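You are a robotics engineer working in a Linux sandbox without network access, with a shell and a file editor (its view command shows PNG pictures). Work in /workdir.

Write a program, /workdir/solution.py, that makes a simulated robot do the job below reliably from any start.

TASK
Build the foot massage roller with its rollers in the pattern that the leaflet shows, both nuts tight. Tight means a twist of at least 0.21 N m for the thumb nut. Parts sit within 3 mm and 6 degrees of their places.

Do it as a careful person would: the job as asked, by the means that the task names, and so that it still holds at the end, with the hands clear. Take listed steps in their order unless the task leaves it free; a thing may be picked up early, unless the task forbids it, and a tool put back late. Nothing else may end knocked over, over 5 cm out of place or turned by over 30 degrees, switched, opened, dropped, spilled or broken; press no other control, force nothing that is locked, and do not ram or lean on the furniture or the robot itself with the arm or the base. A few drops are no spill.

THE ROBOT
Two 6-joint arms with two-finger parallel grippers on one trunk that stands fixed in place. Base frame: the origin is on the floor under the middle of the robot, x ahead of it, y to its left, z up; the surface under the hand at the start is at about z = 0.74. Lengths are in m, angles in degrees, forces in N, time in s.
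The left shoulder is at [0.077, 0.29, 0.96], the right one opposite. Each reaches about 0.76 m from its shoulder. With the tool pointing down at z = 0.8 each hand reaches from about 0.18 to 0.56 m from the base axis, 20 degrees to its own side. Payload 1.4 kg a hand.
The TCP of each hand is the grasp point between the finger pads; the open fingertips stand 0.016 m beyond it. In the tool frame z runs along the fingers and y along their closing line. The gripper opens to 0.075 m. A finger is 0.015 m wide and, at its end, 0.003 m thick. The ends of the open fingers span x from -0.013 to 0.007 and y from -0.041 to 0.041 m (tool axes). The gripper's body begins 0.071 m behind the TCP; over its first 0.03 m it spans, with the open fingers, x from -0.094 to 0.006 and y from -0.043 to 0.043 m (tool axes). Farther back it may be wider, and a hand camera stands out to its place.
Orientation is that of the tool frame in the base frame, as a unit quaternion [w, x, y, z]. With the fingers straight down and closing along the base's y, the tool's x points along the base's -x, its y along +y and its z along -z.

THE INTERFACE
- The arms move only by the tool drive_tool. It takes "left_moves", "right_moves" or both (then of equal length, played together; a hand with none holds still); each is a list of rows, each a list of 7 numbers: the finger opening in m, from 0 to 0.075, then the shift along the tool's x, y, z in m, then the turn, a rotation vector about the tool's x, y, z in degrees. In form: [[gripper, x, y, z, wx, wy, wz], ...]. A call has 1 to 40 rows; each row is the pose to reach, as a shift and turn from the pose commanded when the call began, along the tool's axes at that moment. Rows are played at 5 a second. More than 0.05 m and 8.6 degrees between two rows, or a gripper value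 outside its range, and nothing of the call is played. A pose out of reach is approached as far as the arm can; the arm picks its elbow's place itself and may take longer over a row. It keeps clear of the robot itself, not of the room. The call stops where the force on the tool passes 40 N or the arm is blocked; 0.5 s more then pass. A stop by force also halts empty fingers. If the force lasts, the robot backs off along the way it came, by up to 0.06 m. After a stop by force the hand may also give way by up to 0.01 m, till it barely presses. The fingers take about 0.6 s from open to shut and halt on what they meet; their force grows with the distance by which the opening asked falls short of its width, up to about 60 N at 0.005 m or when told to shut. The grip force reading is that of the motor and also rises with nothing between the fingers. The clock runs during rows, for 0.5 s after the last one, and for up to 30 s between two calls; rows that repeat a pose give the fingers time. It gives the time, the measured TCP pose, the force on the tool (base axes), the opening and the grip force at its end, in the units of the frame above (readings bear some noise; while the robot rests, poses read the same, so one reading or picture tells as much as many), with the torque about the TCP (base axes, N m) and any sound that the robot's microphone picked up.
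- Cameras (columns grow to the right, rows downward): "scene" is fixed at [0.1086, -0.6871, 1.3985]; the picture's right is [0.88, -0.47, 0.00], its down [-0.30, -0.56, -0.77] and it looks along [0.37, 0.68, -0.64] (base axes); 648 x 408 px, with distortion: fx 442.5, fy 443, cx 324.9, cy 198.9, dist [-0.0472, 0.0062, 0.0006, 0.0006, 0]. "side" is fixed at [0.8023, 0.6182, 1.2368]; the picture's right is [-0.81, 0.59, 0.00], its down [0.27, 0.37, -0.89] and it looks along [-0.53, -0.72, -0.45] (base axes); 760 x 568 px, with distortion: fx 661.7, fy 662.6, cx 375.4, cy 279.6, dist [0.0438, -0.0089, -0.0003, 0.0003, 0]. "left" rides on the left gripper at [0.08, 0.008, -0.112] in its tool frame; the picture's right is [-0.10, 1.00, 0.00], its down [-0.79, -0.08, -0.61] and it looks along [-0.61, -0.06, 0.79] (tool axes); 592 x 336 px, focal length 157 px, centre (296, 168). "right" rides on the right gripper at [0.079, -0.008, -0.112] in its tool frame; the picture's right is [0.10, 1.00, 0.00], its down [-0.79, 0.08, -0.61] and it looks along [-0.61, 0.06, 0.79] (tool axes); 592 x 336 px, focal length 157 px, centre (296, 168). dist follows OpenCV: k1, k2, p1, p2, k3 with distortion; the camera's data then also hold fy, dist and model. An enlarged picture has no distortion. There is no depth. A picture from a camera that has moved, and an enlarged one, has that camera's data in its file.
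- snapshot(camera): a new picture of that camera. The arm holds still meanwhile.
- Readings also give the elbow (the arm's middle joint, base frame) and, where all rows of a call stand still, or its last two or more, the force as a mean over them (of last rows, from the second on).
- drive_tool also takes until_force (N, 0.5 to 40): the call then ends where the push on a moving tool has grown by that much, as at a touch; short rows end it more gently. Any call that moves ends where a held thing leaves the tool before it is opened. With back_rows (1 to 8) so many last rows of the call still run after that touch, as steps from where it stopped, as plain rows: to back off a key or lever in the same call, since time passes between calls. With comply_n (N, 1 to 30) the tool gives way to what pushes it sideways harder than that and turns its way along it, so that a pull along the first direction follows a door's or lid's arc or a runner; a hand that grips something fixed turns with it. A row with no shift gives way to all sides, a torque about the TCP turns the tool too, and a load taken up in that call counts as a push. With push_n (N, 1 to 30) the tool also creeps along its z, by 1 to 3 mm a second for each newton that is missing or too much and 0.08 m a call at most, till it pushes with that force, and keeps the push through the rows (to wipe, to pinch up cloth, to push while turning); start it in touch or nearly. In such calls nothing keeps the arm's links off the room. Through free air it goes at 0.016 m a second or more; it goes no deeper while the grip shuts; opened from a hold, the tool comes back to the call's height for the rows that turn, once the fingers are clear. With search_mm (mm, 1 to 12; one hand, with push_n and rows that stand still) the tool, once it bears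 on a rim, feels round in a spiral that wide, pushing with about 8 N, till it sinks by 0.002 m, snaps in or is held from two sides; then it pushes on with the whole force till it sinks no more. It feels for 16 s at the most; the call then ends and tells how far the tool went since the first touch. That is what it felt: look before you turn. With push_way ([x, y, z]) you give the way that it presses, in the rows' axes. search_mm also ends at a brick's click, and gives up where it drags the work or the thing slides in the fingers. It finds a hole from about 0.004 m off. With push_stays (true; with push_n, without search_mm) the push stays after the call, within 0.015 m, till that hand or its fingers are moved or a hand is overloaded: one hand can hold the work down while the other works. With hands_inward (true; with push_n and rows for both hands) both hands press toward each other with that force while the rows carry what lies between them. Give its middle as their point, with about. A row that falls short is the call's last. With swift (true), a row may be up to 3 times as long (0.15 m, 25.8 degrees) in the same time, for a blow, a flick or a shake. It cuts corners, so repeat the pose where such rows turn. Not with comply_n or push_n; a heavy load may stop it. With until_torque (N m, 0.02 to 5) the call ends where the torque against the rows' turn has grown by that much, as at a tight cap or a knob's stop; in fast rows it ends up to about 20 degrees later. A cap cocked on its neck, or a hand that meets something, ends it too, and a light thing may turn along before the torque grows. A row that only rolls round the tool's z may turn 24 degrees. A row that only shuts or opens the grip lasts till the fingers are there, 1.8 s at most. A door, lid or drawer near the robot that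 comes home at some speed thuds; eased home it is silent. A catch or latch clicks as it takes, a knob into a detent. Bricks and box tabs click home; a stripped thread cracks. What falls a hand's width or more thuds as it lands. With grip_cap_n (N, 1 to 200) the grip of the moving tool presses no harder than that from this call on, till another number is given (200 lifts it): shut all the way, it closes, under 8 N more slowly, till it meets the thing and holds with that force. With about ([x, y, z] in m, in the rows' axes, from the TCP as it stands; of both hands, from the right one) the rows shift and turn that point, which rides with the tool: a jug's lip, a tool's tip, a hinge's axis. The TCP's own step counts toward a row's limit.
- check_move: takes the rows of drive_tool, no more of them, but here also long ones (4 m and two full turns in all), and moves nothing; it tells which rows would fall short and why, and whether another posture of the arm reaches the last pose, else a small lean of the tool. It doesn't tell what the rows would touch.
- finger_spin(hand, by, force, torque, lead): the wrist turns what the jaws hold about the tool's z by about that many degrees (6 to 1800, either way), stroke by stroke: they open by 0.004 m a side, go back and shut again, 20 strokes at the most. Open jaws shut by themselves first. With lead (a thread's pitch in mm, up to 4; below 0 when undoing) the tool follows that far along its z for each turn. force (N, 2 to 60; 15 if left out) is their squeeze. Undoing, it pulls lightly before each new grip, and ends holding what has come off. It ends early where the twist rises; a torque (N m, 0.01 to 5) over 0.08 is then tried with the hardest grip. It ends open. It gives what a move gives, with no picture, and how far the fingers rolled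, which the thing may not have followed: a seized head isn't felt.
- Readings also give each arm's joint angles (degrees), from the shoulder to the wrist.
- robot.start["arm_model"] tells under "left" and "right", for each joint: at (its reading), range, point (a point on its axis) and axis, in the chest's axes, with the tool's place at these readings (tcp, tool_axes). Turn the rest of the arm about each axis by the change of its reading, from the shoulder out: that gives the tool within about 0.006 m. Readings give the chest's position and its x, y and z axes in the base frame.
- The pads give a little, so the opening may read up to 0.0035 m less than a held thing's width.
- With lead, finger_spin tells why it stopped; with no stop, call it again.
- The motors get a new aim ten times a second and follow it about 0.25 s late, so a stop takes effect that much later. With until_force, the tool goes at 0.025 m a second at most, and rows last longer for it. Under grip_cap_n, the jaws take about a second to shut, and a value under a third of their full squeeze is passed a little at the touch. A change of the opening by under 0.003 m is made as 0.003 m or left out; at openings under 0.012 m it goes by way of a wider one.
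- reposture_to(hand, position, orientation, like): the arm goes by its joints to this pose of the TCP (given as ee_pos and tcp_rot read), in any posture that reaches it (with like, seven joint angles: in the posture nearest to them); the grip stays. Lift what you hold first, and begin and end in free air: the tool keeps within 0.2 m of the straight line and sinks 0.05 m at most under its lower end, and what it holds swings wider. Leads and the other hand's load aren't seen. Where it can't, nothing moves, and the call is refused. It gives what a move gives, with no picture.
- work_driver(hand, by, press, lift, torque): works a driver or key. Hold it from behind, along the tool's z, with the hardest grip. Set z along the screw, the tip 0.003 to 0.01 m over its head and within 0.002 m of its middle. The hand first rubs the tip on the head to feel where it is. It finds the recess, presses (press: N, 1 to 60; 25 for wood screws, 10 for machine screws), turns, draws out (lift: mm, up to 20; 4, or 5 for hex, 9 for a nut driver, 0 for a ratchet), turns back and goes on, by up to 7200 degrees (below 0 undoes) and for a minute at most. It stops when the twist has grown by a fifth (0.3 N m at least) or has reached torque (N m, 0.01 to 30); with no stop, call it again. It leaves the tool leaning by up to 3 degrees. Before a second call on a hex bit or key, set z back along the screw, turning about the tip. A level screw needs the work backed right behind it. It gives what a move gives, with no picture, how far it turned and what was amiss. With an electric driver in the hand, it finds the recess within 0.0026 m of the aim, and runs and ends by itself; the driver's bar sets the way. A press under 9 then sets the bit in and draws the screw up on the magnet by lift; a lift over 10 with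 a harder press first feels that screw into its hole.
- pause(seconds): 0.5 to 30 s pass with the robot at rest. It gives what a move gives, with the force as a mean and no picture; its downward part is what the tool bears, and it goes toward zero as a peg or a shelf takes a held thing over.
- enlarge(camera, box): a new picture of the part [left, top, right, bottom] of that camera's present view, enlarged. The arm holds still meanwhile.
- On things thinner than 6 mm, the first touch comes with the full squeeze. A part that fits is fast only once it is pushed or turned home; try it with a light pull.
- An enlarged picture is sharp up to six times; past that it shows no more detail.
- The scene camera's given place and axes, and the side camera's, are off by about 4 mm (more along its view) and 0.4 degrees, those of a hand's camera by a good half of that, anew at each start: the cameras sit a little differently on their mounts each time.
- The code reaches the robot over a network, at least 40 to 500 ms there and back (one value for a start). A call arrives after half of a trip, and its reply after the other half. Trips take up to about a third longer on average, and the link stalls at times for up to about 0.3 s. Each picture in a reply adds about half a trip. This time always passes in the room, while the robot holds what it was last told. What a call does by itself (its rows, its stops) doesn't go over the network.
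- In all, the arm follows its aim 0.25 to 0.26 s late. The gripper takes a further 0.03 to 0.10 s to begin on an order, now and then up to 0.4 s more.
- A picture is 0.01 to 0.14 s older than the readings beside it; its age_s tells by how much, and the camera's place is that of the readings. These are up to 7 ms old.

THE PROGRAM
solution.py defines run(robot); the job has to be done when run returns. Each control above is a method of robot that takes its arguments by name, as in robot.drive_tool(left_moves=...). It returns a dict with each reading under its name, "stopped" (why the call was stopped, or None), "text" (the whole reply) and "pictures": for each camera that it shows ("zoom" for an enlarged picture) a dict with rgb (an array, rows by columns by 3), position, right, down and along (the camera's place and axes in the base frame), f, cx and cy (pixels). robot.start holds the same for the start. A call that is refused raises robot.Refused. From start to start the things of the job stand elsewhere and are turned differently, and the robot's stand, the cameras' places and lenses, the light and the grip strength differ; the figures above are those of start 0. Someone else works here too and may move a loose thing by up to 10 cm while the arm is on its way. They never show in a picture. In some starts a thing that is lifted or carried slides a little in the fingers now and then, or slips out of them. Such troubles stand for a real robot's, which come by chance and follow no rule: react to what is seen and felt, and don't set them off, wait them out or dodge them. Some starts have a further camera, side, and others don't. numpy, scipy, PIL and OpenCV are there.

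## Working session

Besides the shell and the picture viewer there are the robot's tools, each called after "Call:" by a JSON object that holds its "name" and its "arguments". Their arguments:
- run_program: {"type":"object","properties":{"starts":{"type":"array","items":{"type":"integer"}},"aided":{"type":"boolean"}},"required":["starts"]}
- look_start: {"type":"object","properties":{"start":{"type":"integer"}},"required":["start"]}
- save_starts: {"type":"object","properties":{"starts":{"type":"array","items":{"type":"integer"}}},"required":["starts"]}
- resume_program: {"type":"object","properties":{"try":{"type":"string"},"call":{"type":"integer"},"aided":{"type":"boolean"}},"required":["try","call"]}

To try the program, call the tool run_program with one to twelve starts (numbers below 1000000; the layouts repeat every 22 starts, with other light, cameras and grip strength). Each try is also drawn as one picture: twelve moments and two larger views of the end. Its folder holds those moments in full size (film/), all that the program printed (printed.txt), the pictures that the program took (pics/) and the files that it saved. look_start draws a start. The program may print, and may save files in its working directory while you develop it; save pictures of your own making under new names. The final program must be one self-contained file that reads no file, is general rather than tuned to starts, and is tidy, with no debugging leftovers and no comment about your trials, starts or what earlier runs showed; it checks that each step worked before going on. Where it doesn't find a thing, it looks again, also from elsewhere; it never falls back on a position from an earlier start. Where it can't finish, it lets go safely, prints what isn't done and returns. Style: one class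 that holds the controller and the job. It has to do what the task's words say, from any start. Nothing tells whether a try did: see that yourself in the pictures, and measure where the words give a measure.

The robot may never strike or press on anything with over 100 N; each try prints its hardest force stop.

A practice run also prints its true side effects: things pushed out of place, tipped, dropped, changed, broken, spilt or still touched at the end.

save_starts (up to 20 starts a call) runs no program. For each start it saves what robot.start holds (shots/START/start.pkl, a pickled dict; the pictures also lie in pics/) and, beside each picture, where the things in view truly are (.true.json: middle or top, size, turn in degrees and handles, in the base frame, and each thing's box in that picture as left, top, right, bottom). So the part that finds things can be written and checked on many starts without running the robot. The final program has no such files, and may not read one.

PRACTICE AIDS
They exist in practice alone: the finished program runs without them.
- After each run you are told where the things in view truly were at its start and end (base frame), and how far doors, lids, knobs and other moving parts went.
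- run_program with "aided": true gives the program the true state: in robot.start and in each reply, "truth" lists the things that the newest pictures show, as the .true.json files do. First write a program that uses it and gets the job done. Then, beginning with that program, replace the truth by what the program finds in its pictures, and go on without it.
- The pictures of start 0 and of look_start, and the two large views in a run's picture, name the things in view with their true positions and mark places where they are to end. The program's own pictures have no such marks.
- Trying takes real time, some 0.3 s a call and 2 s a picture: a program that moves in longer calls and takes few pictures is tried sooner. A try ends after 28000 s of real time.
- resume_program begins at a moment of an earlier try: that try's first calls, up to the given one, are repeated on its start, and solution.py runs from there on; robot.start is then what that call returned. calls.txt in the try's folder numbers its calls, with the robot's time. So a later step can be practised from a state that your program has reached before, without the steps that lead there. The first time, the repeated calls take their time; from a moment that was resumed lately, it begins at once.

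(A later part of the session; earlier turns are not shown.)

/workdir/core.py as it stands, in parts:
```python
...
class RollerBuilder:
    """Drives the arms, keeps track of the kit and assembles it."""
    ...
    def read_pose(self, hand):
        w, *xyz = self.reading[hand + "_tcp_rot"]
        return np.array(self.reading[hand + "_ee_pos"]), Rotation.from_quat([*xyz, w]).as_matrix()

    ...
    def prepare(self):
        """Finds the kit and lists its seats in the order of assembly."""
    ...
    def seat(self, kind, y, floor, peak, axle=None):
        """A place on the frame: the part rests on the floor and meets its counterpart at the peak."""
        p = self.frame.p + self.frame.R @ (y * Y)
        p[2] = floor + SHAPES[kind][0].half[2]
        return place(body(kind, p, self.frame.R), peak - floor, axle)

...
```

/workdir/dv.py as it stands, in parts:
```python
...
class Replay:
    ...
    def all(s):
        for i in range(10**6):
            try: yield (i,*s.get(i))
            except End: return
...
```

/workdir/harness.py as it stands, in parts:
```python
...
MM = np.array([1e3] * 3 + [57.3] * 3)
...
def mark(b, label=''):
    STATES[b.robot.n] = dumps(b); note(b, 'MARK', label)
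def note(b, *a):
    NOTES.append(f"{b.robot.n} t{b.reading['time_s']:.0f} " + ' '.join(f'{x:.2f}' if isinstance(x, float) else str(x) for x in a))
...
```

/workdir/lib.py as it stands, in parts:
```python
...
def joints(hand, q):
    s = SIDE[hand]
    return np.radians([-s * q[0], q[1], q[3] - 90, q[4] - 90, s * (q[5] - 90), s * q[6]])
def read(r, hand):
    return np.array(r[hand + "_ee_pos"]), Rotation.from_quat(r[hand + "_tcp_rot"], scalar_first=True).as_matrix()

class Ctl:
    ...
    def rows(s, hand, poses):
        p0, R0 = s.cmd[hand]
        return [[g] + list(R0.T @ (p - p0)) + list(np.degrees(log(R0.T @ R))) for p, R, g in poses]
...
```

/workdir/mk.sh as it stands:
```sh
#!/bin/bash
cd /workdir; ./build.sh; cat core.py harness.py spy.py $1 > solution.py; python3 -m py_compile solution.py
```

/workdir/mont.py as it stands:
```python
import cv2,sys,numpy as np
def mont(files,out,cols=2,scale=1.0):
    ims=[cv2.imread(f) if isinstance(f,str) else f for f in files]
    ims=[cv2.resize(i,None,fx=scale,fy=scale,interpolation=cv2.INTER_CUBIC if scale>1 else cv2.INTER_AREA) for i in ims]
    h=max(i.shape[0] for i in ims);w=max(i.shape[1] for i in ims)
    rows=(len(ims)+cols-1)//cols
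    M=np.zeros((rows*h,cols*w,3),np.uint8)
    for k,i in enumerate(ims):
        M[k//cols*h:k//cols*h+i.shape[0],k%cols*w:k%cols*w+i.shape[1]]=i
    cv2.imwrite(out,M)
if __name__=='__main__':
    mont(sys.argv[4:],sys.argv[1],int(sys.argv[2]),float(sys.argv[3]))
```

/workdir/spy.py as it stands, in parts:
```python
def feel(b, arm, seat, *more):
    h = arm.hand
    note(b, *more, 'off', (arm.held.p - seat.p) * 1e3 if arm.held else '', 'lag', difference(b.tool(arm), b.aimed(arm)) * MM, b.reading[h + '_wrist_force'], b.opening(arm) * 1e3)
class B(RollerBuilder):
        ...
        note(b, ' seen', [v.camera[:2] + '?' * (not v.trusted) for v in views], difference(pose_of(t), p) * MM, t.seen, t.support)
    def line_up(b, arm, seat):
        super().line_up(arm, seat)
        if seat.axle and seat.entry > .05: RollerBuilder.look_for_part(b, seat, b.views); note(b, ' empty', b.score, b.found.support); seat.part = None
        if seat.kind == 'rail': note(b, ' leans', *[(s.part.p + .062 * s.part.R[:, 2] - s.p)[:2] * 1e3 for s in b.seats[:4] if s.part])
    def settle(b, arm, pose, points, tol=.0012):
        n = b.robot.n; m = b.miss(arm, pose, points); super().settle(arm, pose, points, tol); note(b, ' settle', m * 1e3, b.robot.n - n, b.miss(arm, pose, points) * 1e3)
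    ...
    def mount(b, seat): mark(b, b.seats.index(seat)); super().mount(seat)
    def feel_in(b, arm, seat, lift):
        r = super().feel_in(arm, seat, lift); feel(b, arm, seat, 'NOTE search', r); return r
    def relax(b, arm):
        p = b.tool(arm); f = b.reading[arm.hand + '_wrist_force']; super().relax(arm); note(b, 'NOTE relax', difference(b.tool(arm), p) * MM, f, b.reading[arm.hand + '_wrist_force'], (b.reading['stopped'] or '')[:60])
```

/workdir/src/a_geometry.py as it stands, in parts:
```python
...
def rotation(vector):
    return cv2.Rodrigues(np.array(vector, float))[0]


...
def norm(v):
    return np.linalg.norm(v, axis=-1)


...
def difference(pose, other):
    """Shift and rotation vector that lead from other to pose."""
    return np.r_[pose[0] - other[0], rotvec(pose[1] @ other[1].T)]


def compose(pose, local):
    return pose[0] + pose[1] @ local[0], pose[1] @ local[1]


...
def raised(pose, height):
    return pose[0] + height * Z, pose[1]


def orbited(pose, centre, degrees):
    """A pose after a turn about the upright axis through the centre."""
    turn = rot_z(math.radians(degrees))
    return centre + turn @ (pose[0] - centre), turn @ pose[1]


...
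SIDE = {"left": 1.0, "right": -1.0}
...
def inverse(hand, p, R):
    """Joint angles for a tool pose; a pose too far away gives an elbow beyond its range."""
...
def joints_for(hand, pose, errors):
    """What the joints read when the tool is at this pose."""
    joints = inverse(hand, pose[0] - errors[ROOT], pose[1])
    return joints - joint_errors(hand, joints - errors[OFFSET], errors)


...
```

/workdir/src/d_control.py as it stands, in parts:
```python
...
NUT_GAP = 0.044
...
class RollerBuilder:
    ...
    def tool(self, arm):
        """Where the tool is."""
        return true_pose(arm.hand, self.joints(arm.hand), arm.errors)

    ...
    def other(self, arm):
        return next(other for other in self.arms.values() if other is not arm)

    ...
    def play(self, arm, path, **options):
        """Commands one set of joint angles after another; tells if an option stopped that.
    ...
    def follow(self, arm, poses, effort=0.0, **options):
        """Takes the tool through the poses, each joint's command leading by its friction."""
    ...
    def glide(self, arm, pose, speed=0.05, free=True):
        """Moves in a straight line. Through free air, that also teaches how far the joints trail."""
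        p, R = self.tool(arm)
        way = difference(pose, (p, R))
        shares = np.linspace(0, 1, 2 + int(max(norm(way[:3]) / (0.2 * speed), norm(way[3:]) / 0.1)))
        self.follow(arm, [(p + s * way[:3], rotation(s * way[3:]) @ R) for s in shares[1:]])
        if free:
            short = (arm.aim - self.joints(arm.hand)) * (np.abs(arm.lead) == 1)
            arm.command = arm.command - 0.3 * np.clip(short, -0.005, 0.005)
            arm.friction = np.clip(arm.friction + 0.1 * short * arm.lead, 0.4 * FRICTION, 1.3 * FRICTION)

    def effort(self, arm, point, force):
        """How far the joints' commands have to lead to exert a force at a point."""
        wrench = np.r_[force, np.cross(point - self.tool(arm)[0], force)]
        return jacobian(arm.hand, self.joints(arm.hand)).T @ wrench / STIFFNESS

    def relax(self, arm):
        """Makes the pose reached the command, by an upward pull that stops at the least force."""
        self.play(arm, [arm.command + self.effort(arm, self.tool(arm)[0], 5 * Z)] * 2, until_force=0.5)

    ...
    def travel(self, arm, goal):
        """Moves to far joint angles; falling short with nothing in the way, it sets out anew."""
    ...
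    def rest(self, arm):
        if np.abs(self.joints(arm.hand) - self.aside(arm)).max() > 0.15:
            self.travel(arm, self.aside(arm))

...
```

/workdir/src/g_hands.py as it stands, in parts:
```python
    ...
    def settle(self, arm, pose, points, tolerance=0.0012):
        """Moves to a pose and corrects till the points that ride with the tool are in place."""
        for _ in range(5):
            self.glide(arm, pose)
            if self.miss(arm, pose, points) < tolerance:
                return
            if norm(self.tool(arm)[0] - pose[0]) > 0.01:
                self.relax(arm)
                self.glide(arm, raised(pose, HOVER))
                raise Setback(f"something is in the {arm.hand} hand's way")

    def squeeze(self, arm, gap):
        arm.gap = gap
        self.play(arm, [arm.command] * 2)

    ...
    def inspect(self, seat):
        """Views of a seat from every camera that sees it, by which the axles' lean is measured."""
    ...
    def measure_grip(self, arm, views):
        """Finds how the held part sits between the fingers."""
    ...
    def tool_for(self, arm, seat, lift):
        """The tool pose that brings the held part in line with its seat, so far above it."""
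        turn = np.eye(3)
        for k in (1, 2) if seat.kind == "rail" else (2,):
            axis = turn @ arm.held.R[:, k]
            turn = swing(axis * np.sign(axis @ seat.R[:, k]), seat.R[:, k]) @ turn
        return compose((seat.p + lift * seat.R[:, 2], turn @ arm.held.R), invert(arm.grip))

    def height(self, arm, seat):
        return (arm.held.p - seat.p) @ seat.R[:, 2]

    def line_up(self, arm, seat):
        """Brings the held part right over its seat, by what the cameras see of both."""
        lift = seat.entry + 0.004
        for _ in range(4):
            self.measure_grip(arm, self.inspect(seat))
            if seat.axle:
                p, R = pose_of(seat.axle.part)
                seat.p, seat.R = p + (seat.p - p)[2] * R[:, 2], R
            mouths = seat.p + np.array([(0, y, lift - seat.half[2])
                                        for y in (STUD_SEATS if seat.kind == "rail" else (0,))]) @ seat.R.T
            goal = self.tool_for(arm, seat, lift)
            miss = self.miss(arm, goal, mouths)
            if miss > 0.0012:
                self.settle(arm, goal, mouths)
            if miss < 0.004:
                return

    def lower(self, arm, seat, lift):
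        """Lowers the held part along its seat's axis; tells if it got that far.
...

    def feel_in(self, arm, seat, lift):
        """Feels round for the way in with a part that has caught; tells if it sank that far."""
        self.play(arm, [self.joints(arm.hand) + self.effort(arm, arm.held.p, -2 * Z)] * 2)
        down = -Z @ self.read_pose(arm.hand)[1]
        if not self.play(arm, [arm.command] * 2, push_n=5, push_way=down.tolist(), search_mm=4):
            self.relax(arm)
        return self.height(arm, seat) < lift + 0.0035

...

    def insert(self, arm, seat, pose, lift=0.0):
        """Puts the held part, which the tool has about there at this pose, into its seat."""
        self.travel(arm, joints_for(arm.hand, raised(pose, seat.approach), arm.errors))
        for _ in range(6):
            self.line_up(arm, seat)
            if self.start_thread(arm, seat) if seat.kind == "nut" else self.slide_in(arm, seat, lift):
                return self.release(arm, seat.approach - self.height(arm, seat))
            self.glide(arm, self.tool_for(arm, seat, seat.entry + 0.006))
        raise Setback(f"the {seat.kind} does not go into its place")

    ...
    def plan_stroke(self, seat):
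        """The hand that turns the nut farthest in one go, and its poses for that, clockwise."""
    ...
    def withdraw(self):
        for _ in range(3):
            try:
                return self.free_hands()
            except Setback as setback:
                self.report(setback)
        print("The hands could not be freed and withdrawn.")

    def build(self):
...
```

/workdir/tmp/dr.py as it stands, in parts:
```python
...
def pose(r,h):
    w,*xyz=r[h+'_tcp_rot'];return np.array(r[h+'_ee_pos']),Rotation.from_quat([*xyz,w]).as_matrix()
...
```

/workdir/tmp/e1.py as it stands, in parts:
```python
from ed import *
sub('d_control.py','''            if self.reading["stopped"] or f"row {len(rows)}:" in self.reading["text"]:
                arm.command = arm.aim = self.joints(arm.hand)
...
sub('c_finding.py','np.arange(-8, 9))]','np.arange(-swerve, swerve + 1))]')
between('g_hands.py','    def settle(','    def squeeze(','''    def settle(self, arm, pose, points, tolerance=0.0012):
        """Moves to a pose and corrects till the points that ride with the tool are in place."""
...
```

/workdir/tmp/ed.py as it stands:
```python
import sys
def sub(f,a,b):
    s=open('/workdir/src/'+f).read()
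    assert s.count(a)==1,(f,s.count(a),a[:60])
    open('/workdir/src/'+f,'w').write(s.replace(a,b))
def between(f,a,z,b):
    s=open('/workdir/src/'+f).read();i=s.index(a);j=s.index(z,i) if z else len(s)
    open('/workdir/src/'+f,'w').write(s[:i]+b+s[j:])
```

```bash
cd /workdir && cat > tmp/dr4.py <<'E'
from dv import *
for run in sys.argv[1:]:
  R=Replay(run);b=RollerBuilder.__new__(RollerBuilder);b.reading=R.start
  if 'left_ee_pos' not in b.reading: continue
  C={h:b.read_pose(h) for h in SIDE};D={h:[[]] for h in SIDE};Q={h:b.joints(h) for h in SIDE}
  for i,n,k,r in R.all():
    if n!='drive_tool' or 'refused' in r: continue
    b.reading=r
    h=list(k)[0].split('_')[0];rows=np.array(k[h+'_moves'])
    cs=np.array([inverse(h,*compose(C[h],(w[1:4],rotation(np.radians(w[4:]))))) for w in rows]);c0=inverse(h,*C[h]);row=rows[-1]
    C[h]=compose(C[h],(row[1:4],rotation(np.radians(row[4:]))));q=b.joints(h);dq=q-Q[h];Q[h]=q
    if r['stopped'] or 'out of reach' in r['text'] or 'push_n' in k: C[h]=b.read_pose(h);D[h].append([]);continue
    if 2<=len(rows)<=9 and norm(r[h+'_wrist_force'])<12: D[h][-1].append(np.r_[cs[-1]-q,np.sign(dq)*(abs(dq)>.004)])
  for h in SIDE:
    for seg in D[h]:
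      if len(seg)<10: continue
      d=np.array(seg);m=lambda j,s:np.degrees(np.median(d[d[:,6+j]==s,j])) if (d[:,6+j]==s).sum()>1 else np.nan
      print(run,h,len(d),'off',np.array([(m(j,1)+m(j,-1))/2 for j in range(6)]),'fr',np.array([(m(j,1)-m(j,-1))/2 for j in range(6)]))
E
./py tmp/dr4.py 024_start0 024_start2 024_start17 026_start2 028_start2 022_start0
```

```text
024_start0 left 158 off [ 0.02  0.04 -0.31  0.16 -0.12 -0.1 ] fr [0.2  0.86 0.46 0.52 0.53 0.46]
024_start0 right 161 off [ 0.09 -0.19  0.   -0.18  0.06 -0.01] fr [0.18 0.84 0.51 0.36 0.5  0.38]
024_start2 left 128 off [-0.04 -0.06 -0.1  -0.12  0.03  0.09] fr [0.29 0.78 0.44 0.42 0.51 0.26]
024_start2 left 13 off [-0.13  0.13 -0.39  0.04 -0.46 -0.97] fr [0.3  0.82 0.8  0.54 0.55 0.81]
024_start2 right 211 off [-0.02 -0.19 -0.05 -0.12  0.    0.05] fr [0.24 0.9  0.58 0.53 0.54 0.41]
024_start2 right 36 off [ 1.05  2.22 -9.53  6.36 -0.35 -1.13] fr [0.09 1.15 0.61 0.42 0.5  0.63]
024_start2 right 36 off [ 0.31  2.25 -7.37  4.75 -0.09 -0.49] fr [0.2  1.62 2.09 1.33 0.62 0.51]
024_start17 left 153 off [ 0.   -0.08 -0.19  0.01 -0.1  -0.07] fr [0.28 0.89 0.42 0.59 0.47 0.44]
024_start17 right 150 off [-0.1  -0.04 -0.24  0.06  0.12 -0.04] fr [0.11 0.75 0.54 0.55 0.31 0.36]
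024_start17 right 49 off [-0.06 -0.34  0.48 -0.34 -0.09 -0.63] fr [0.14 0.69 0.4  0.47 0.54 0.49]
026_start2 right 16 off [0.04 1.51 0.3  0.21 0.03  nan] fr [0.21 0.42 0.14 0.04 0.32  nan]
026_start2 right 15 off [  nan -0.03  0.05 -0.06   nan   nan] fr [ nan 0.23 0.66 0.33  nan  nan]
026_start2 right 16 off [ 0.11 -0.28 -0.09 -0.2  -0.05   nan] fr [0.09 0.72 0.68 0.37 0.44  nan]
028_start2 right 11 off [  nan  0.48   nan   nan -0.04   nan] fr [  nan  0.24   nan   nan -0.     nan]
028_start2 right 11 off [ nan  nan 0.22 0.29 0.37 0.15] fr [ nan  nan 0.88 0.44 0.16 0.27]
028_start2 right 26 off [ 0.09 -0.3  -0.36 -0.09  0.69 -0.19] fr [0.07 1.02 0.73 0.4  0.37 0.24]
028_start2 right 14 off [  nan -0.5  -0.48 -0.02  0.19   nan] fr [ nan 1.01 0.75 0.52 0.36  nan]
022_start0 right 24 off [  nan  0.71 -0.23  0.13  0.3   0.4 ] fr [ nan 0.8  0.48 0.48 1.35 3.04]
```

```bash
cd /workdir/tmp && cat > e4.py <<'E'
from ed import *
sub('d_control.py','''            arm.command = arm.command - 0.3 * np.clip(short, -0.005, 0.005)
''','''            limit = 0.02 if len(shares) == 2 else 0.005
            arm.command = arm.command - 0.3 * np.clip(short, -limit, limit)
''')
sub('g_hands.py','''        for _ in range(5):
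            self.glide(arm, pose)
''','''        for _ in range(8):
            self.glide(arm, pose)
''')
sub('g_hands.py','''    def line_up(self, arm, seat):
        """Brings the held part right over its seat, by what the cameras see of both."""
        lift = seat.entry + 0.004
        for _ in range(4):
''','''    def line_up(self, arm, seat, exactly):
        """Brings the held part right over its seat, by what the cameras see of both.

        Unless it is to be done exactly, a small correction needs no further look.
        """
        lift = seat.entry + 0.004
        for _ in range(4):
''')
sub('g_hands.py','''            if miss < 0.004:
''','''            if miss < (0.0012 if exactly else 0.004):
''')
between('g_hands.py','    def feel_in(','    def insert(','''    def feel_in(self, arm, seat):
        """Works the held part round on what it has caught on, then sets it straight again."""
        self.play(arm, [self.joints(arm.hand) + self.effort(arm, arm.held.p, -2 * Z)] * 2)
        down = -Z @ self.read_pose(arm.hand)[1]
        if not self.play(arm, [arm.command] * 2, push_n=5, push_way=down.tolist(), search_mm=3):
            self.relax(arm)
        self.measure_grip(arm, self.inspect(seat))
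        self.glide(arm, self.tool_for(arm, seat, self.height(arm, seat)), free=False)

    def slide_in(self, arm, seat, lift):
        """Lowers the held part step by step; tells if it is far enough in to be let go.

        The rail, once it is on both studs, may still have to find the tips of the axles.
        """
        if all(self.lower(arm, seat, stop) for stop in [*np.arange(seat.entry - 0.009, lift, -0.025), lift]):
            return True
        self.measure_grip(arm, self.inspect(seat))
        for _ in range(3 if seat.kind == "rail" and self.height(arm, seat) < seat.entry - 0.007 else 0):
            self.feel_in(arm, seat)
            if self.lower(arm, seat, lift):
                return True
        return self.height(arm, seat) < (seat.entry - 0.014 if seat.axle else 0.004)

''')
sub('g_hands.py','''        for _ in range(6):
            self.line_up(arm, seat)
''','''        for attempt in range(8):
            self.line_up(arm, seat, attempt > 0 or seat.kind == "rail")
''')
sub('g_hands.py','''            self.glide(arm, self.tool_for(arm, seat, seat.entry + 0.006))
''','''            self.glide(arm, self.tool_for(arm, seat, seat.entry + 0.008), 0.025, free=False)
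''')
E
python3 e4.py; cd ..
python3 - <<'E'
s=open('spy.py').read()
s=s.replace("def line_up(b, arm, seat):\n        super().line_up(arm, seat)","def line_up(b, arm, seat, e):\n        super().line_up(arm, seat, e)")
s=s.replace("        if seat.kind == 'rail': note(b, ' leans', *[(s.part.p + .062 * s.part.R[:, 2] - s.p)[:2] * 1e3 for s in b.seats[:4] if s.part])\n","")
s=s.replace("""    def feel_in(b, arm, seat, lift):
        r = super().feel_in(arm, seat, lift); feel(b, arm, seat, 'NOTE search', r); return r
""","""    def feel_in(b, arm, seat):
        h = b.height(arm, seat); super().feel_in(arm, seat); note(b, 'NOTE search', h * 1e3, b.height(arm, seat) * 1e3)
""")
s=s.replace("note(b, 'NOTE relax', difference(b.tool(arm), p) * MM, f, b.reading[arm.hand + '_wrist_force'], (b.reading['stopped'] or '')[:60])","note(b, 'NOTE relax', bool(b.reading['stopped']))")
s+='''    def prepare(b):
        super().prepare(); note(b, 'NOTE', ''.join(s.kind[0] for s in b.seats[4:16]), (b.frame.p * 1e3).astype(int)[:2], len(b.stands))
    def breakaway(b, seat):
        arm, stroke = b.plan_stroke(seat); b.rest(b.other(arm)); arm.gap = NUT_GAP; pose = stroke[len(stroke) // 2]
        b.travel(arm, joints_for(arm.hand, raised(pose, seat.approach), arm.errors)); b.settle(arm, pose, pose[0][None]); b.squeeze(arm, 0); T = []
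        for d in np.arange(1, 12): b.follow(arm, [orbited(pose, seat.p, d)]); T.append(round(-100 * b.reading[arm.hand + '_wrist_torque'][2]))
        note(b, 'NOTE undo', *T); b.squeeze(arm, NUT_GAP); b.glide(arm, raised(b.tool(arm), seat.approach))
'''
open('spy.py','w').write(s)
E
cat > x3.py <<'E'

def main(robot):
    b = B(robot); b.build()
    if b.seats and all(s.part for s in b.seats):
        mark(b, 'DONE')
        if robot.start.get('truth'): b.breakaway(b.seats[-2]); b.withdraw()
E
./mk.sh x3.py
```

```text
(no output)
```

Call:
{"name": "run_program", "arguments": {"starts": [23,26,28,30,32,33,35,37,38,40,41,42], "aided": true}}

```text
start 23: the program ran to its end; ended at 1580 s after 1026 calls; force stops 0; side effects: none; picture: runs/029_start23/film.png
truly, at the start (base frame, m): roller axle middle [0.48, -0.17, 0.814], turned -90.0 degrees; roller axle middle [0.48, -0.218, 0.814], turned -90.0 degrees; roller axle middle [0.48, -0.266, 0.814], turned -90.0 degrees; roller axle middle [0.48, -0.314, 0.814], turned -90.0 degrees; ribbed roller middle [0.498, -0.024, 0.768], turned -148.0 degrees; fluted roller middle [0.21, 0.036, 0.754], turned 94.0 degrees; fluted roller middle [0.385, -0.212, 0.768], turned 75.0 degrees; ribbed roller middle [0.278, 0.15, 0.768], turned 9.0 degrees; knobbly roller middle [0.357, 0.142, 0.768], turned 100.0 degrees; knobbly roller middle [0.435, 0.14, 0.768], turned 26.0 degrees; knobbly roller middle [0.387, -0.333, 0.768], turned 36.0 degrees; knobbly roller middle [0.44, 0.281, 0.768], turned -45.0 degrees; ribbed roller middle [0.205, 0.215, 0.754], turned 89.0 degrees; fluted roller middle [0.506, 0.14, 0.768], turned 180.0 degrees; fluted roller middle [0.258, -0.192, 0.768], turned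 124.0 degrees; ribbed roller middle [0.296, 0.262, 0.768], turned 112.0 degrees
truly, at the end (base frame, m): roller axle middle [0.4, -0.072, 0.817], turned -101.0 degrees; roller axle middle [0.4, -0.038, 0.817], turned -79.0 degrees; roller axle middle [0.4, 0.03, 0.817], turned -33.0 degrees; roller axle middle [0.4, -0.004, 0.817], turned -67.0 degrees; ribbed roller middle [0.399, 0.031, 0.786], turned -116.0 degrees; fluted roller middle [0.4, -0.038, 0.85], turned -3.0 degrees; fluted roller middle [0.401, -0.038, 0.786], turned 148.0 degrees; ribbed roller middle [0.401, -0.071, 0.786], turned -27.0 degrees; knobbly roller middle [0.401, -0.071, 0.818], turned 35.0 degrees; knobbly roller middle [0.4, -0.004, 0.818], turned -40.0 degrees; knobbly roller middle [0.399, 0.031, 0.818], turned 128.0 degrees; knobbly roller middle [0.4, -0.037, 0.818], turned -123.0 degrees; ribbed roller middle [0.401, -0.071, 0.85], turned -7.0 degrees; fluted roller middle [0.4, -0.004, 0.786], turned 121.0 degrees; fluted roller middle [0.4, -0.004, 0.85], turned 145.0 degrees; ribbed roller middle [0.399, 0.03, 0.85], turned 80.0 degrees
The massage roller is built and both nuts are tight.
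calls 1026 real 5106 cpu 137

start 26: the program ran to its end; ended at 2089 s after 1231 calls; force stops 0; side effects: none; picture: runs/029_start26/film.png
truly, at the start (base frame, m): roller axle middle [0.48, -0.12, 0.814], turned -90.0 degrees; roller axle middle [0.48, -0.168, 0.814], turned -90.0 degrees; roller axle middle [0.48, -0.216, 0.814], turned -90.0 degrees; roller axle middle [0.48, -0.264, 0.814], turned -90.0 degrees; ribbed roller middle [0.502, 0.243, 0.768], turned 11.0 degrees; fluted roller middle [0.423, 0.234, 0.768], turned -13.0 degrees; fluted roller middle [0.258, -0.209, 0.768], turned -163.0 degrees; ribbed roller middle [0.211, 0.349, 0.754], turned 93.0 degrees; knobbly roller middle [0.436, 0.323, 0.768], turned -78.0 degrees; knobbly roller middle [0.388, 0.321, 0.768], turned -112.0 degrees; knobbly roller middle [0.368, -0.24, 0.768], turned 8.0 degrees; knobbly roller middle [0.21, 0.223, 0.754], turned 93.0 degrees; ribbed roller middle [0.301, 0.342, 0.768], turned -112.0 degrees; fluted roller middle [0.435, 0.175, 0.768], turned 5.0 degrees; fluted roller middle [0.432, -0.166, 0.768], turned -46.0 degrees; ribbed roller middle [0.51, 0.308, 0.768], turned 132.0 degrees
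truly, at the end (base frame, m): roller axle middle [0.401, -0.022, 0.817], turned -100.0 degrees; roller axle middle [0.401, 0.012, 0.817], turned -80.0 degrees; roller axle middle [0.4, 0.046, 0.817], turned -33.0 degrees; roller axle middle [0.4, 0.08, 0.817], turned -34.0 degrees; ribbed roller middle [0.4, 0.08, 0.786], turned -61.0 degrees; fluted roller middle [0.401, 0.046, 0.786], turned -96.0 degrees; fluted roller middle [0.401, 0.046, 0.85], turned -134.0 degrees; ribbed roller middle [0.401, -0.021, 0.85], turned 38.0 degrees; knobbly roller middle [0.4, 0.08, 0.818], turned -157.0 degrees; knobbly roller middle [0.401, 0.012, 0.818], turned 158.0 degrees; knobbly roller middle [0.401, 0.046, 0.818], turned 76.0 degrees; knobbly roller middle [0.401, -0.021, 0.818], turned 3.0 degrees; ribbed roller middle [0.4, 0.08, 0.85], turned 143.0 degrees; fluted roller middle [0.401, 0.012, 0.786], turned -56.0 degrees; fluted roller middle [0.401, 0.012, 0.85], turned -45.0 degrees; ribbed roller middle [0.401, -0.021, 0.786], turned 43.0 degrees
The massage roller is built and both nuts are tight.
calls 1231 real 7328 cpu 177

start 28: the program ran to its end; ended at 1590 s after 1044 calls; force stops 0; side effects: none; picture: runs/029_start28/film.png
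truly, at the start (base frame, m): roller axle middle [0.58, -0.07, 0.814], turned -90.0 degrees; roller axle middle [0.58, -0.118, 0.814], turned -90.0 degrees; roller axle middle [0.58, -0.166, 0.814], turned -90.0 degrees; roller axle middle [0.58, -0.214, 0.814], turned -90.0 degrees; ribbed roller middle [0.501, 0.332, 0.768], turned -106.0 degrees; fluted roller middle [0.559, 0.341, 0.768], turned 157.0 degrees; fluted roller middle [0.515, -0.103, 0.768], turned -87.0 degrees; ribbed roller middle [0.598, 0.25, 0.768], turned 35.0 degrees; knobbly roller middle [0.391, 0.451, 0.754], turned 175.0 degrees; knobbly roller middle [0.487, 0.217, 0.768], turned -177.0 degrees; knobbly roller middle [0.527, -0.222, 0.768], turned 35.0 degrees; knobbly roller middle [0.313, 0.237, 0.754], turned -104.0 degrees; ribbed roller middle [0.566, 0.438, 0.754], turned 152.0 degrees; fluted roller middle [0.637, 0.399, 0.754], turned -86.0 degrees; fluted roller middle [0.432, -0.215, 0.768], turned 28.0 degrees; ribbed roller middle [0.46, 0.262, 0.768], turned 171.0 degrees
truly, at the end (base frame, m): roller axle middle [0.5, 0.028, 0.817], turned -101.0 degrees; roller axle middle [0.5, 0.062, 0.817], turned -61.0 degrees; roller axle middle [0.5, 0.096, 0.817], turned -37.0 degrees; roller axle middle [0.5, 0.129, 0.817], turned -54.0 degrees; ribbed roller middle [0.5, 0.13, 0.786], turned 136.0 degrees; fluted roller middle [0.499, 0.096, 0.786], turned 77.0 degrees; fluted roller middle [0.5, 0.062, 0.786], turned -28.0 degrees; ribbed roller middle [0.501, 0.128, 0.85], turned -35.0 degrees; knobbly roller middle [0.5, 0.029, 0.818], turned 159.0 degrees; knobbly roller middle [0.501, 0.129, 0.818], turned 33.0 degrees; knobbly roller middle [0.499, 0.096, 0.818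], turned 105.0 degrees; knobbly roller middle [0.5, 0.062, 0.818], turned -10.0 degrees; ribbed roller middle [0.566, 0.438, 0.754], turned 152.0 degrees; fluted roller middle [0.637, 0.399, 0.754], turned -86.0 degrees; fluted roller middle [0.499, 0.096, 0.85], turned 97.0 degrees; ribbed roller middle [0.5, 0.028, 0.786], turned 102.0 degrees
Giving up, as 6 attempts with the fluted have failed. Not fitted: fluted, ribbed, rail, nut, nut.
calls 1044 real 2826 cpu 200

start 30: the program ran to its end; ended at 1451 s after 1062 calls; force stops 0; side effects: none; picture: runs/029_start30/film.png
truly, at the start (base frame, m): roller axle middle [0.63, -0.12, 0.814], turned -90.0 degrees; roller axle middle [0.63, -0.168, 0.814], turned -90.0 degrees; roller axle middle [0.63, -0.216, 0.814], turned -90.0 degrees; roller axle middle [0.63, -0.264, 0.814], turned -90.0 degrees; ribbed roller middle [0.372, 0.07, 0.754], turned -94.0 degrees; fluted roller middle [0.412, 0.342, 0.768], turned 158.0 degrees; fluted roller middle [0.5, -0.253, 0.768], turned 80.0 degrees; ribbed roller middle [0.507, 0.348, 0.768], turned 75.0 degrees; knobbly roller middle [0.558, 0.252, 0.768], turned 155.0 degrees; knobbly roller middle [0.546, 0.185, 0.768], turned -31.0 degrees; knobbly roller middle [0.58, -0.181, 0.768], turned 6.0 degrees; knobbly roller middle [0.615, 0.152, 0.768], turned -136.0 degrees; ribbed roller middle [0.466, 0.218, 0.768], turned 91.0 degrees; fluted roller middle [0.367, 0.142, 0.754], turned -86.0 degrees; fluted roller middle [0.472, -0.147, 0.768], turned -1.0 degrees; ribbed roller middle [0.469, 0.302, 0.768], turned 166.0 degrees
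truly, at the end (base frame, m): roller axle middle [0.55, -0.021, 0.817], turned -100.0 degrees; roller axle middle [0.55, 0.013, 0.817], turned -83.0 degrees; roller axle middle [0.55, 0.047, 0.817], turned -64.0 degrees; roller axle middle [0.549, 0.08, 0.817], turned -59.0 degrees; ribbed roller middle [0.55, -0.021, 0.85], turned -34.0 degrees; fluted roller middle [0.55, 0.047, 0.786], turned 137.0 degrees; fluted roller middle [0.55, 0.047, 0.85], turned 150.0 degrees; ribbed roller middle [0.549, 0.081, 0.85], turned 69.0 degrees; knobbly roller middle [0.549, 0.081, 0.818], turned 166.0 degrees; knobbly roller middle [0.55, 0.047, 0.818], turned -19.0 degrees; knobbly roller middle [0.55, 0.013, 0.818], turned 67.0 degrees; knobbly roller middle [0.55, -0.021, 0.818], turned -115.0 degrees; ribbed roller middle [0.549, 0.081, 0.786], turned 100.0 degrees; fluted roller middle [0.55, 0.013, 0.85], turned -84.0 degrees; fluted roller middle [0.55, 0.013, 0.786], turned -14.0 degrees; ribbed roller middle [0.55, -0.021, 0.786], turned 155.0 degrees
The massage roller is built and both nuts are tight.
calls 1062 real 5287 cpu 125

start 32: the program ran to its end; ended at 921 s after 642 calls; force stops 0; side effects: none; picture: runs/029_start32/film.png
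truly, at the start (base frame, m): roller axle middle [0.53, -0.07, 0.814], turned -90.0 degrees; roller axle middle [0.53, -0.118, 0.814], turned -90.0 degrees; roller axle middle [0.53, -0.166, 0.814], turned -90.0 degrees; roller axle middle [0.53, -0.214, 0.814], turned -90.0 degrees; ribbed roller middle [0.41, 0.211, 0.768], turned -177.0 degrees; fluted roller middle [0.467, 0.217, 0.768], turned -153.0 degrees; fluted roller middle [0.483, -0.158, 0.768], turned -122.0 degrees; ribbed roller middle [0.38, 0.335, 0.768], turned 120.0 degrees; knobbly roller middle [0.6, 0.375, 0.754], turned -93.0 degrees; knobbly roller middle [0.426, 0.442, 0.754], turned -7.0 degrees; knobbly roller middle [0.427, -0.13, 0.768], turned -106.0 degrees; knobbly roller middle [0.323, 0.289, 0.768], turned 173.0 degrees; ribbed roller middle [0.335, 0.392, 0.768], turned 34.0 degrees; fluted roller middle [0.462, 0.276, 0.768], turned -39.0 degrees; fluted roller middle [0.415, -0.226, 0.768], turned 163.0 degrees; ribbed roller middle [0.26, 0.233, 0.754], turned -82.0 degrees
truly, at the end (base frame, m): roller axle middle [0.45, 0.029, 0.817], turned -108.0 degrees; roller axle middle [0.449, 0.062, 0.817], turned -34.0 degrees; roller axle middle [0.45, 0.096, 0.817], turned -33.0 degrees; roller axle middle [0.45, 0.129, 0.817], turned -36.0 degrees; ribbed roller middle [0.41, 0.211, 0.768], turned -177.0 degrees; fluted roller middle [0.467, 0.217, 0.768], turned -153.0 degrees; fluted roller middle [0.449, 0.062, 0.786], turned -65.0 degrees; ribbed roller middle [0.45, 0.13, 0.786], turned 31.0 degrees; knobbly roller middle [0.6, 0.375, 0.754], turned -93.0 degrees; knobbly roller middle [0.449, 0.062, 0.818], turned -65.0 degrees; knobbly roller middle [0.45, 0.096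, 0.818], turned -47.0 degrees; knobbly roller middle [0.45, 0.129, 0.818], turned 93.0 degrees; ribbed roller middle [0.45, 0.029, 0.786], turned -63.0 degrees; fluted roller middle [0.45, 0.096, 0.786], turned -118.0 degrees; fluted roller middle [0.415, -0.226, 0.768], turned 163.0 degrees; ribbed roller middle [0.26, 0.233, 0.754], turned -82.0 degrees
Giving up, as 6 attempts with the knobbly have failed. Not fitted: knobbly, ribbed, fluted, fluted, ribbed, rail, nut, nut.
calls 642 real 1651 cpu 106

start 33: the program ran to its end; ended at 1815 s after 950 calls; force stops 0; side effects: none; picture: runs/029_start33/film.png
truly, at the start (base frame, m): roller axle middle [0.58, -0.17, 0.814], turned -90.0 degrees; roller axle middle [0.58, -0.218, 0.814], turned -90.0 degrees; roller axle middle [0.58, -0.266, 0.814], turned -90.0 degrees; roller axle middle [0.58, -0.314, 0.814], turned -90.0 degrees; ribbed roller middle [0.528, 0.173, 0.768], turned 59.0 degrees; fluted roller middle [0.323, 0.236, 0.754], turned 92.0 degrees; fluted roller middle [0.467, -0.262, 0.768], turned 130.0 degrees; ribbed roller middle [0.513, 0.269, 0.768], turned -150.0 degrees; knobbly roller middle [0.359, -0.176, 0.768], turned -166.0 degrees; knobbly roller middle [0.563, 0.116, 0.768], turned -55.0 degrees; knobbly roller middle [0.521, -0.273, 0.768], turned 154.0 degrees; knobbly roller middle [0.592, 0.295, 0.768], turned 135.0 degrees; ribbed roller middle [0.303, 0.309, 0.754], turned -141.0 degrees; fluted roller middle [0.435, 0.139, 0.768], turned 176.0 degrees; fluted roller middle [0.351, -0.322, 0.768], turned 99.0 degrees; ribbed roller middle [0.411, 0.256, 0.768], turned -162.0 degrees
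truly, at the end (base frame, m): roller axle middle [0.501, -0.072, 0.817], turned -97.0 degrees; roller axle middle [0.5, -0.038, 0.817], turned -78.0 degrees; roller axle middle [0.5, -0.004, 0.817], turned -76.0 degrees; roller axle middle [0.5, 0.03, 0.817], turned -72.0 degrees; ribbed roller middle [0.501, -0.071, 0.786], turned 8.0 degrees; fluted roller middle [0.5, -0.037, 0.85], turned 87.0 degrees; fluted roller middle [0.5, -0.003, 0.786], turned -161.0 degrees; ribbed roller middle [0.5, 0.03, 0.786], turned 70.0 degrees; knobbly roller middle [0.501, -0.004, 0.818], turned -111.0 degrees; knobbly roller middle [0.5, 0.03, 0.818], turned -117.0 degrees; knobbly roller middle [0.5, -0.037, 0.818], turned -128.0 degrees; knobbly roller middle [0.501, -0.072, 0.818], turned 63.0 degrees; ribbed roller middle [0.501, -0.072, 0.85], turned 169.0 degrees; fluted roller middle [0.501, -0.004, 0.85], turned -156.0 degrees; fluted roller middle [0.5, -0.037, 0.786], turned 178.0 degrees; ribbed roller middle [0.5, 0.03, 0.85], turned 123.0 degrees
The massage roller is built and both nuts are tight.
calls 950 real 5335 cpu 121

start 35: the program ran to its end; ended at 72 s after 66 calls; force stops 0; side effects: none; picture: runs/029_start35/film.png
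truly, at the start (base frame, m): roller axle middle [0.53, -0.17, 0.814], turned -90.0 degrees; roller axle middle [0.53, -0.218, 0.814], turned -90.0 degrees; roller axle middle [0.53, -0.266, 0.814], turned -90.0 degrees; roller axle middle [0.53, -0.314, 0.814], turned -90.0 degrees; ribbed roller middle [0.369, 0.112, 0.768], turned 151.0 degrees; fluted roller middle [0.405, 0.304, 0.768], turned -133.0 degrees; fluted roller middle [0.493, -0.265, 0.768], turned 69.0 degrees; ribbed roller middle [0.538, 0.207, 0.768], turned -41.0 degrees; knobbly roller middle [0.259, 0.206, 0.754], turned -93.0 degrees; knobbly roller middle [0.546, 0.104, 0.768], turned -61.0 degrees; knobbly roller middle [0.403, -0.279, 0.768], turned 151.0 degrees; knobbly roller middle [0.494, 0.266, 0.768], turned 109.0 degrees; ribbed roller middle [0.394, 0.236, 0.768], turned 111.0 degrees; fluted roller middle [0.305, 0.117, 0.768], turned -104.0 degrees; fluted roller middle [0.383, -0.329, 0.768], turned 162.0 degrees; ribbed roller middle [0.455, 0.193, 0.768], turned 20.0 degrees
truly, at the end (base frame, m): roller axle middle [0.53, -0.17, 0.814], turned -90.0 degrees; roller axle middle [0.53, -0.218, 0.814], turned -90.0 degrees; roller axle middle [0.53, -0.266, 0.814], turned -90.0 degrees; roller axle middle [0.53, -0.314, 0.814], turned -90.0 degrees; ribbed roller middle [0.369, 0.112, 0.768], turned 151.0 degrees; fluted roller middle [0.405, 0.304, 0.768], turned -133.0 degrees; fluted roller middle [0.493, -0.265, 0.768], turned 69.0 degrees; ribbed roller middle [0.538, 0.207, 0.768], turned -41.0 degrees; knobbly roller middle [0.259, 0.206, 0.754], turned -93.0 degrees; knobbly roller middle [0.546, 0.104, 0.768], turned -61.0 degrees; knobbly roller middle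 [0.403, -0.279, 0.768], turned 151.0 degrees; knobbly roller middle [0.494, 0.266, 0.768], turned 109.0 degrees; ribbed roller middle [0.394, 0.236, 0.768], turned 111.0 degrees; fluted roller middle [0.305, 0.117, 0.768], turned -104.0 degrees; fluted roller middle [0.383, -0.329, 0.768], turned 162.0 degrees; ribbed roller middle [0.455, 0.193, 0.768], turned 20.0 degrees
Giving up, as the leaflet could not be read. Not fitted: everything.
calls 66 real 77 cpu 4

start 37: the program ran to its end; ended at 1091 s after 818 calls; force stops 0; side effects: none; picture: runs/029_start37/film.png
truly, at the start (base frame, m): roller axle middle [0.48, -0.27, 0.814], turned -90.0 degrees; roller axle middle [0.48, -0.318, 0.814], turned -90.0 degrees; roller axle middle [0.48, -0.366, 0.814], turned -90.0 degrees; roller axle middle [0.48, -0.414, 0.814], turned -90.0 degrees; ribbed roller middle [0.495, -0.013, 0.768], turned 142.0 degrees; fluted roller middle [0.22, 0.086, 0.754], turned 82.0 degrees; fluted roller middle [0.252, -0.37, 0.768], turned 100.0 degrees; ribbed roller middle [0.286, 0.01, 0.768], turned -37.0 degrees; knobbly roller middle [0.453, 0.106, 0.768], turned -165.0 degrees; knobbly roller middle [0.332, 0.119, 0.768], turned 84.0 degrees; knobbly roller middle [0.431, -0.415, 0.768], turned -53.0 degrees; knobbly roller middle [0.491, 0.209, 0.768], turned 165.0 degrees; ribbed roller middle [0.307, 0.188, 0.768], turned -26.0 degrees; fluted roller middle [0.424, 0.167, 0.768], turned 125.0 degrees; fluted roller middle [0.385, -0.329, 0.768], turned 25.0 degrees; ribbed roller middle [0.552, 0.111, 0.754], turned 78.0 degrees
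truly, at the end (base frame, m): roller axle middle [0.401, -0.103, 0.817], turned -79.0 degrees; roller axle middle [0.4, -0.069, 0.817], turned -70.0 degrees; roller axle middle [0.4, -0.137, 0.817], turned -57.0 degrees; roller axle middle [0.4, -0.17, 0.817], turned -79.0 degrees; ribbed roller middle [0.4, -0.171, 0.786], turned 107.0 degrees; fluted roller middle [0.399, -0.137, 0.85], turned -4.0 degrees; fluted roller middle [0.401, -0.102, 0.85], turned -111.0 degrees; ribbed roller middle [0.4, -0.069, 0.786], turned -13.0 degrees; knobbly roller middle [0.4, -0.103, 0.818], turned 147.0 degrees; knobbly roller middle [0.4, -0.17, 0.818], turned 53.0 degrees; knobbly roller middle [0.4, -0.07, 0.818], turned 31.0 degrees; knobbly roller middle [0.4, -0.137, 0.818], turned 96.0 degrees; ribbed roller middle [0.4, -0.07, 0.85], turned -64.0 degrees; fluted roller middle [0.4, -0.103, 0.786], turned 56.0 degrees; fluted roller middle [0.4, -0.137, 0.786], turned 106.0 degrees; ribbed roller middle [0.552, 0.111, 0.754], turned 78.0 degrees
Giving up, as 6 attempts with the ribbed have failed. Not fitted: ribbed, rail, nut, nut.
calls 818 real 1984 cpu 125

start 38: the program did not end by itself; ended at 62 s after 53 calls; force stops 0; side effects: none; picture: runs/029_start38/film.png
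truly, at the start (base frame, m): roller axle middle [0.58, -0.12, 0.814], turned -90.0 degrees; roller axle middle [0.58, -0.168, 0.814], turned -90.0 degrees; roller axle middle [0.58, -0.216, 0.814], turned -90.0 degrees; roller axle middle [0.58, -0.264, 0.814], turned -90.0 degrees; ribbed roller middle [0.558, 0.339, 0.768], turned -5.0 degrees; fluted roller middle [0.464, 0.196, 0.768], turned 13.0 degrees; fluted roller middle [0.393, -0.272, 0.768], turned 34.0 degrees; ribbed roller middle [0.526, 0.276, 0.768], turned 7.0 degrees; knobbly roller middle [0.307, 0.118, 0.754], turned 96.0 degrees; knobbly roller middle [0.452, 0.354, 0.768], turned -32.0 degrees; knobbly roller middle [0.45, -0.135, 0.768], turned 167.0 degrees; knobbly roller middle [0.606, 0.152, 0.768], turned -173.0 degrees; ribbed roller middle [0.381, 0.337, 0.768], turned -35.0 degrees; fluted roller middle [0.445, -0.085, 0.768], turned -84.0 degrees; fluted roller middle [0.518, -0.152, 0.768], turned 104.0 degrees; ribbed roller middle [0.452, 0.268, 0.768], turned 138.0 degrees
truly, at the end (base frame, m): roller axle middle [0.58, -0.12, 0.814], turned -90.0 degrees; roller axle middle [0.58, -0.168, 0.814], turned -90.0 degrees; roller axle middle [0.58, -0.216, 0.814], turned -90.0 degrees; roller axle middle [0.58, -0.264, 0.814], turned -90.0 degrees; ribbed roller middle [0.558, 0.339, 0.768], turned -5.0 degrees; fluted roller middle [0.464, 0.196, 0.768], turned 13.0 degrees; fluted roller middle [0.393, -0.272, 0.768], turned 34.0 degrees; ribbed roller middle [0.526, 0.276, 0.768], turned 7.0 degrees; knobbly roller middle [0.307, 0.118, 0.754], turned 96.0 degrees; knobbly roller middle [0.452, 0.354, 0.768], turned -32.0 degrees; knobbly roller middle [0.45, -0.135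, 0.768], turned 167.0 degrees; knobbly roller middle [0.606, 0.152, 0.768], turned -173.0 degrees; ribbed roller middle [0.381, 0.337, 0.768], turned -35.0 degrees; fluted roller middle [0.445, -0.085, 0.768], turned -84.0 degrees; fluted roller middle [0.518, -0.152, 0.768], turned 104.0 degrees; ribbed roller middle [0.452, 0.268, 0.768], turned 138.0 degrees

start 40: the program ran to its end; ended at 1930 s after 1247 calls; force stops 0; side effects: none; picture: runs/029_start40/film.png
truly, at the start (base frame, m): roller axle middle [0.63, -0.12, 0.814], turned -90.0 degrees; roller axle middle [0.63, -0.168, 0.814], turned -90.0 degrees; roller axle middle [0.63, -0.216, 0.814], turned -90.0 degrees; roller axle middle [0.63, -0.264, 0.814], turned -90.0 degrees; ribbed roller middle [0.367, 0.3, 0.754], turned 90.0 degrees; fluted roller middle [0.572, 0.303, 0.768], turned -75.0 degrees; fluted roller middle [0.555, -0.139, 0.768], turned -17.0 degrees; ribbed roller middle [0.354, 0.179, 0.754], turned -89.0 degrees; knobbly roller middle [0.393, 0.392, 0.754], turned -176.0 degrees; knobbly roller middle [0.471, 0.185, 0.768], turned -9.0 degrees; knobbly roller middle [0.521, -0.247, 0.768], turned 121.0 degrees; knobbly roller middle [0.468, 0.338, 0.768], turned 61.0 degrees; ribbed roller middle [0.454, 0.274, 0.768], turned -33.0 degrees; fluted roller middle [0.608, -0.083, 0.768], turned -149.0 degrees; fluted roller middle [0.408, -0.151, 0.768], turned 84.0 degrees; ribbed roller middle [0.622, 0.345, 0.768], turned -5.0 degrees
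truly, at the end (base frame, m): roller axle middle [0.55, -0.021, 0.817], turned -99.0 degrees; roller axle middle [0.55, 0.013, 0.817], turned -79.0 degrees; roller axle middle [0.55, 0.047, 0.817], turned -57.0 degrees; roller axle middle [0.55, 0.081, 0.817], turned -55.0 degrees; ribbed roller middle [0.549, 0.081, 0.85], turned 44.0 degrees; fluted roller middle [0.549, 0.047, 0.786], turned -78.0 degrees; fluted roller middle [0.549, 0.048, 0.85], turned 50.0 degrees; ribbed roller middle [0.55, -0.021, 0.85], turned -45.0 degrees; knobbly roller middle [0.55, -0.021, 0.818], turned 55.0 degrees; knobbly roller middle [0.549, 0.081, 0.818], turned 31.0 degrees; knobbly roller middle [0.55, 0.014, 0.818], turned -175.0 degrees; knobbly roller middle [0.549, 0.048, 0.818], turned -10.0 degrees; ribbed roller middle [0.549, 0.081, 0.786], turned 2.0 degrees; fluted roller middle [0.55, 0.014, 0.85], turned -95.0 degrees; fluted roller middle [0.55, 0.014, 0.786], turned 66.0 degrees; ribbed roller middle [0.55, -0.021, 0.786], turned -91.0 degrees
The massage roller is built and both nuts are tight.
calls 1247 real 7046 cpu 135

start 41: the program ran to its end; ended at 940 s after 572 calls; force stops 0; side effects: none; picture: runs/029_start41/film.png
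truly, at the start (base frame, m): roller axle middle [0.53, -0.12, 0.814], turned -90.0 degrees; roller axle middle [0.53, -0.168, 0.814], turned -90.0 degrees; roller axle middle [0.53, -0.216, 0.814], turned -90.0 degrees; roller axle middle [0.53, -0.264, 0.814], turned -90.0 degrees; ribbed roller middle [0.262, 0.249, 0.754], turned -86.0 degrees; fluted roller middle [0.301, 0.349, 0.768], turned 165.0 degrees; fluted roller middle [0.336, -0.14, 0.768], turned -94.0 degrees; ribbed roller middle [0.466, 0.308, 0.768], turned 159.0 degrees; knobbly roller middle [0.384, 0.313, 0.768], turned 128.0 degrees; knobbly roller middle [0.604, 0.28, 0.754], turned 86.0 degrees; knobbly roller middle [0.469, -0.233, 0.768], turned -114.0 degrees; knobbly roller middle [0.529, 0.352, 0.768], turned 14.0 degrees; ribbed roller middle [0.45, 0.181, 0.768], turned -38.0 degrees; fluted roller middle [0.264, -0.089, 0.754], turned -83.0 degrees; fluted roller middle [0.489, -0.152, 0.768], turned -22.0 degrees; ribbed roller middle [0.519, 0.189, 0.768], turned 103.0 degrees
truly, at the end (base frame, m): roller axle middle [0.45, 0.013, 0.817], turned -86.0 degrees; roller axle middle [0.45, 0.047, 0.817], turned -81.0 degrees; roller axle middle [0.449, 0.081, 0.817], turned -40.0 degrees; roller axle middle [0.532, -0.264, 0.814], turned -100.0 degrees; ribbed roller middle [0.262, 0.249, 0.754], turned -86.0 degrees; fluted roller middle [0.301, 0.349, 0.768], turned 165.0 degrees; fluted roller middle [0.336, -0.14, 0.768], turned -94.0 degrees; ribbed roller middle [0.466, 0.308, 0.768], turned 159.0 degrees; knobbly roller middle [0.384, 0.313, 0.768], turned 128.0 degrees; knobbly roller middle [0.604, 0.28, 0.754], turned 86.0 degrees; knobbly roller middle [0.469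, -0.233, 0.768], turned -114.0 degrees; knobbly roller middle [0.529, 0.352, 0.768], turned 14.0 degrees; ribbed roller middle [0.45, 0.181, 0.768], turned -38.0 degrees; fluted roller middle [0.264, -0.089, 0.754], turned -83.0 degrees; fluted roller middle [0.489, -0.152, 0.768], turned -22.0 degrees; ribbed roller middle [0.519, 0.189, 0.768], turned 103.0 degrees
Giving up, as 6 attempts with the axle have failed. Not fitted: axle, ribbed, fluted, fluted, ribbed, knobbly, knobbly, knobbly, knobbly, ribbed, fluted, fluted, ribbed, rail, nut, nut.
calls 572 real 1668 cpu 204

start 42: the program did not end by itself; ended at 82 s after 57 calls; force stops 0; side effects: none; picture: runs/029_start42/film.png
truly, at the start (base frame, m): roller axle middle [0.53, -0.27, 0.814], turned -90.0 degrees; roller axle middle [0.53, -0.318, 0.814], turned -90.0 degrees; roller axle middle [0.53, -0.366, 0.814], turned -90.0 degrees; roller axle middle [0.53, -0.414, 0.814], turned -90.0 degrees; ribbed roller middle [0.544, 0.204, 0.768], turned 161.0 degrees; fluted roller middle [0.486, 0.116, 0.768], turned 11.0 degrees; fluted roller middle [0.313, -0.289, 0.768], turned -94.0 degrees; ribbed roller middle [0.304, 0.112, 0.768], turned -111.0 degrees; knobbly roller middle [0.547, -0.053, 0.768], turned -116.0 degrees; knobbly roller middle [0.464, 0.243, 0.754], turned 2.0 degrees; knobbly roller middle [0.481, -0.342, 0.768], turned -119.0 degrees; knobbly roller middle [0.374, 0.095, 0.768], turned -102.0 degrees; ribbed roller middle [0.264, 0.155, 0.754], turned -84.0 degrees; fluted roller middle [0.389, 0.042, 0.768], turned -138.0 degrees; fluted roller middle [0.488, -0.286, 0.768], turned 4.0 degrees; ribbed roller middle [0.385, 0.161, 0.768],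 turned 159.0 degrees
truly, at the end (base frame, m): roller axle middle [0.53, -0.27, 0.814], turned -90.0 degrees; roller axle middle [0.53, -0.318, 0.814], turned -90.0 degrees; roller axle middle [0.53, -0.366, 0.814], turned -90.0 degrees; roller axle middle [0.53, -0.414, 0.814], turned -90.0 degrees; ribbed roller middle [0.544, 0.204, 0.768], turned 161.0 degrees; fluted roller middle [0.486, 0.116, 0.768], turned 11.0 degrees; fluted roller middle [0.313, -0.289, 0.768], turned -94.0 degrees; ribbed roller middle [0.304, 0.112, 0.768], turned -111.0 degrees; knobbly roller middle [0.547, -0.053, 0.768], turned -116.0 degrees; knobbly roller middle [0.464, 0.243, 0.754], turned 2.0 degrees; knobbly roller middle [0.481, -0.342, 0.768], turned -119.0 degrees; knobbly roller middle [0.374, 0.095, 0.768], turned -102.0 degrees; ribbed roller middle [0.264, 0.155, 0.754], turned -84.0 degrees; fluted roller middle [0.389, 0.042, 0.768], turned -138.0 degrees; fluted roller middle [0.488, -0.286, 0.768], turned 4.0 degrees; ribbed roller middle [0.385, 0.161, 0.768], turned 159.0 degrees
```

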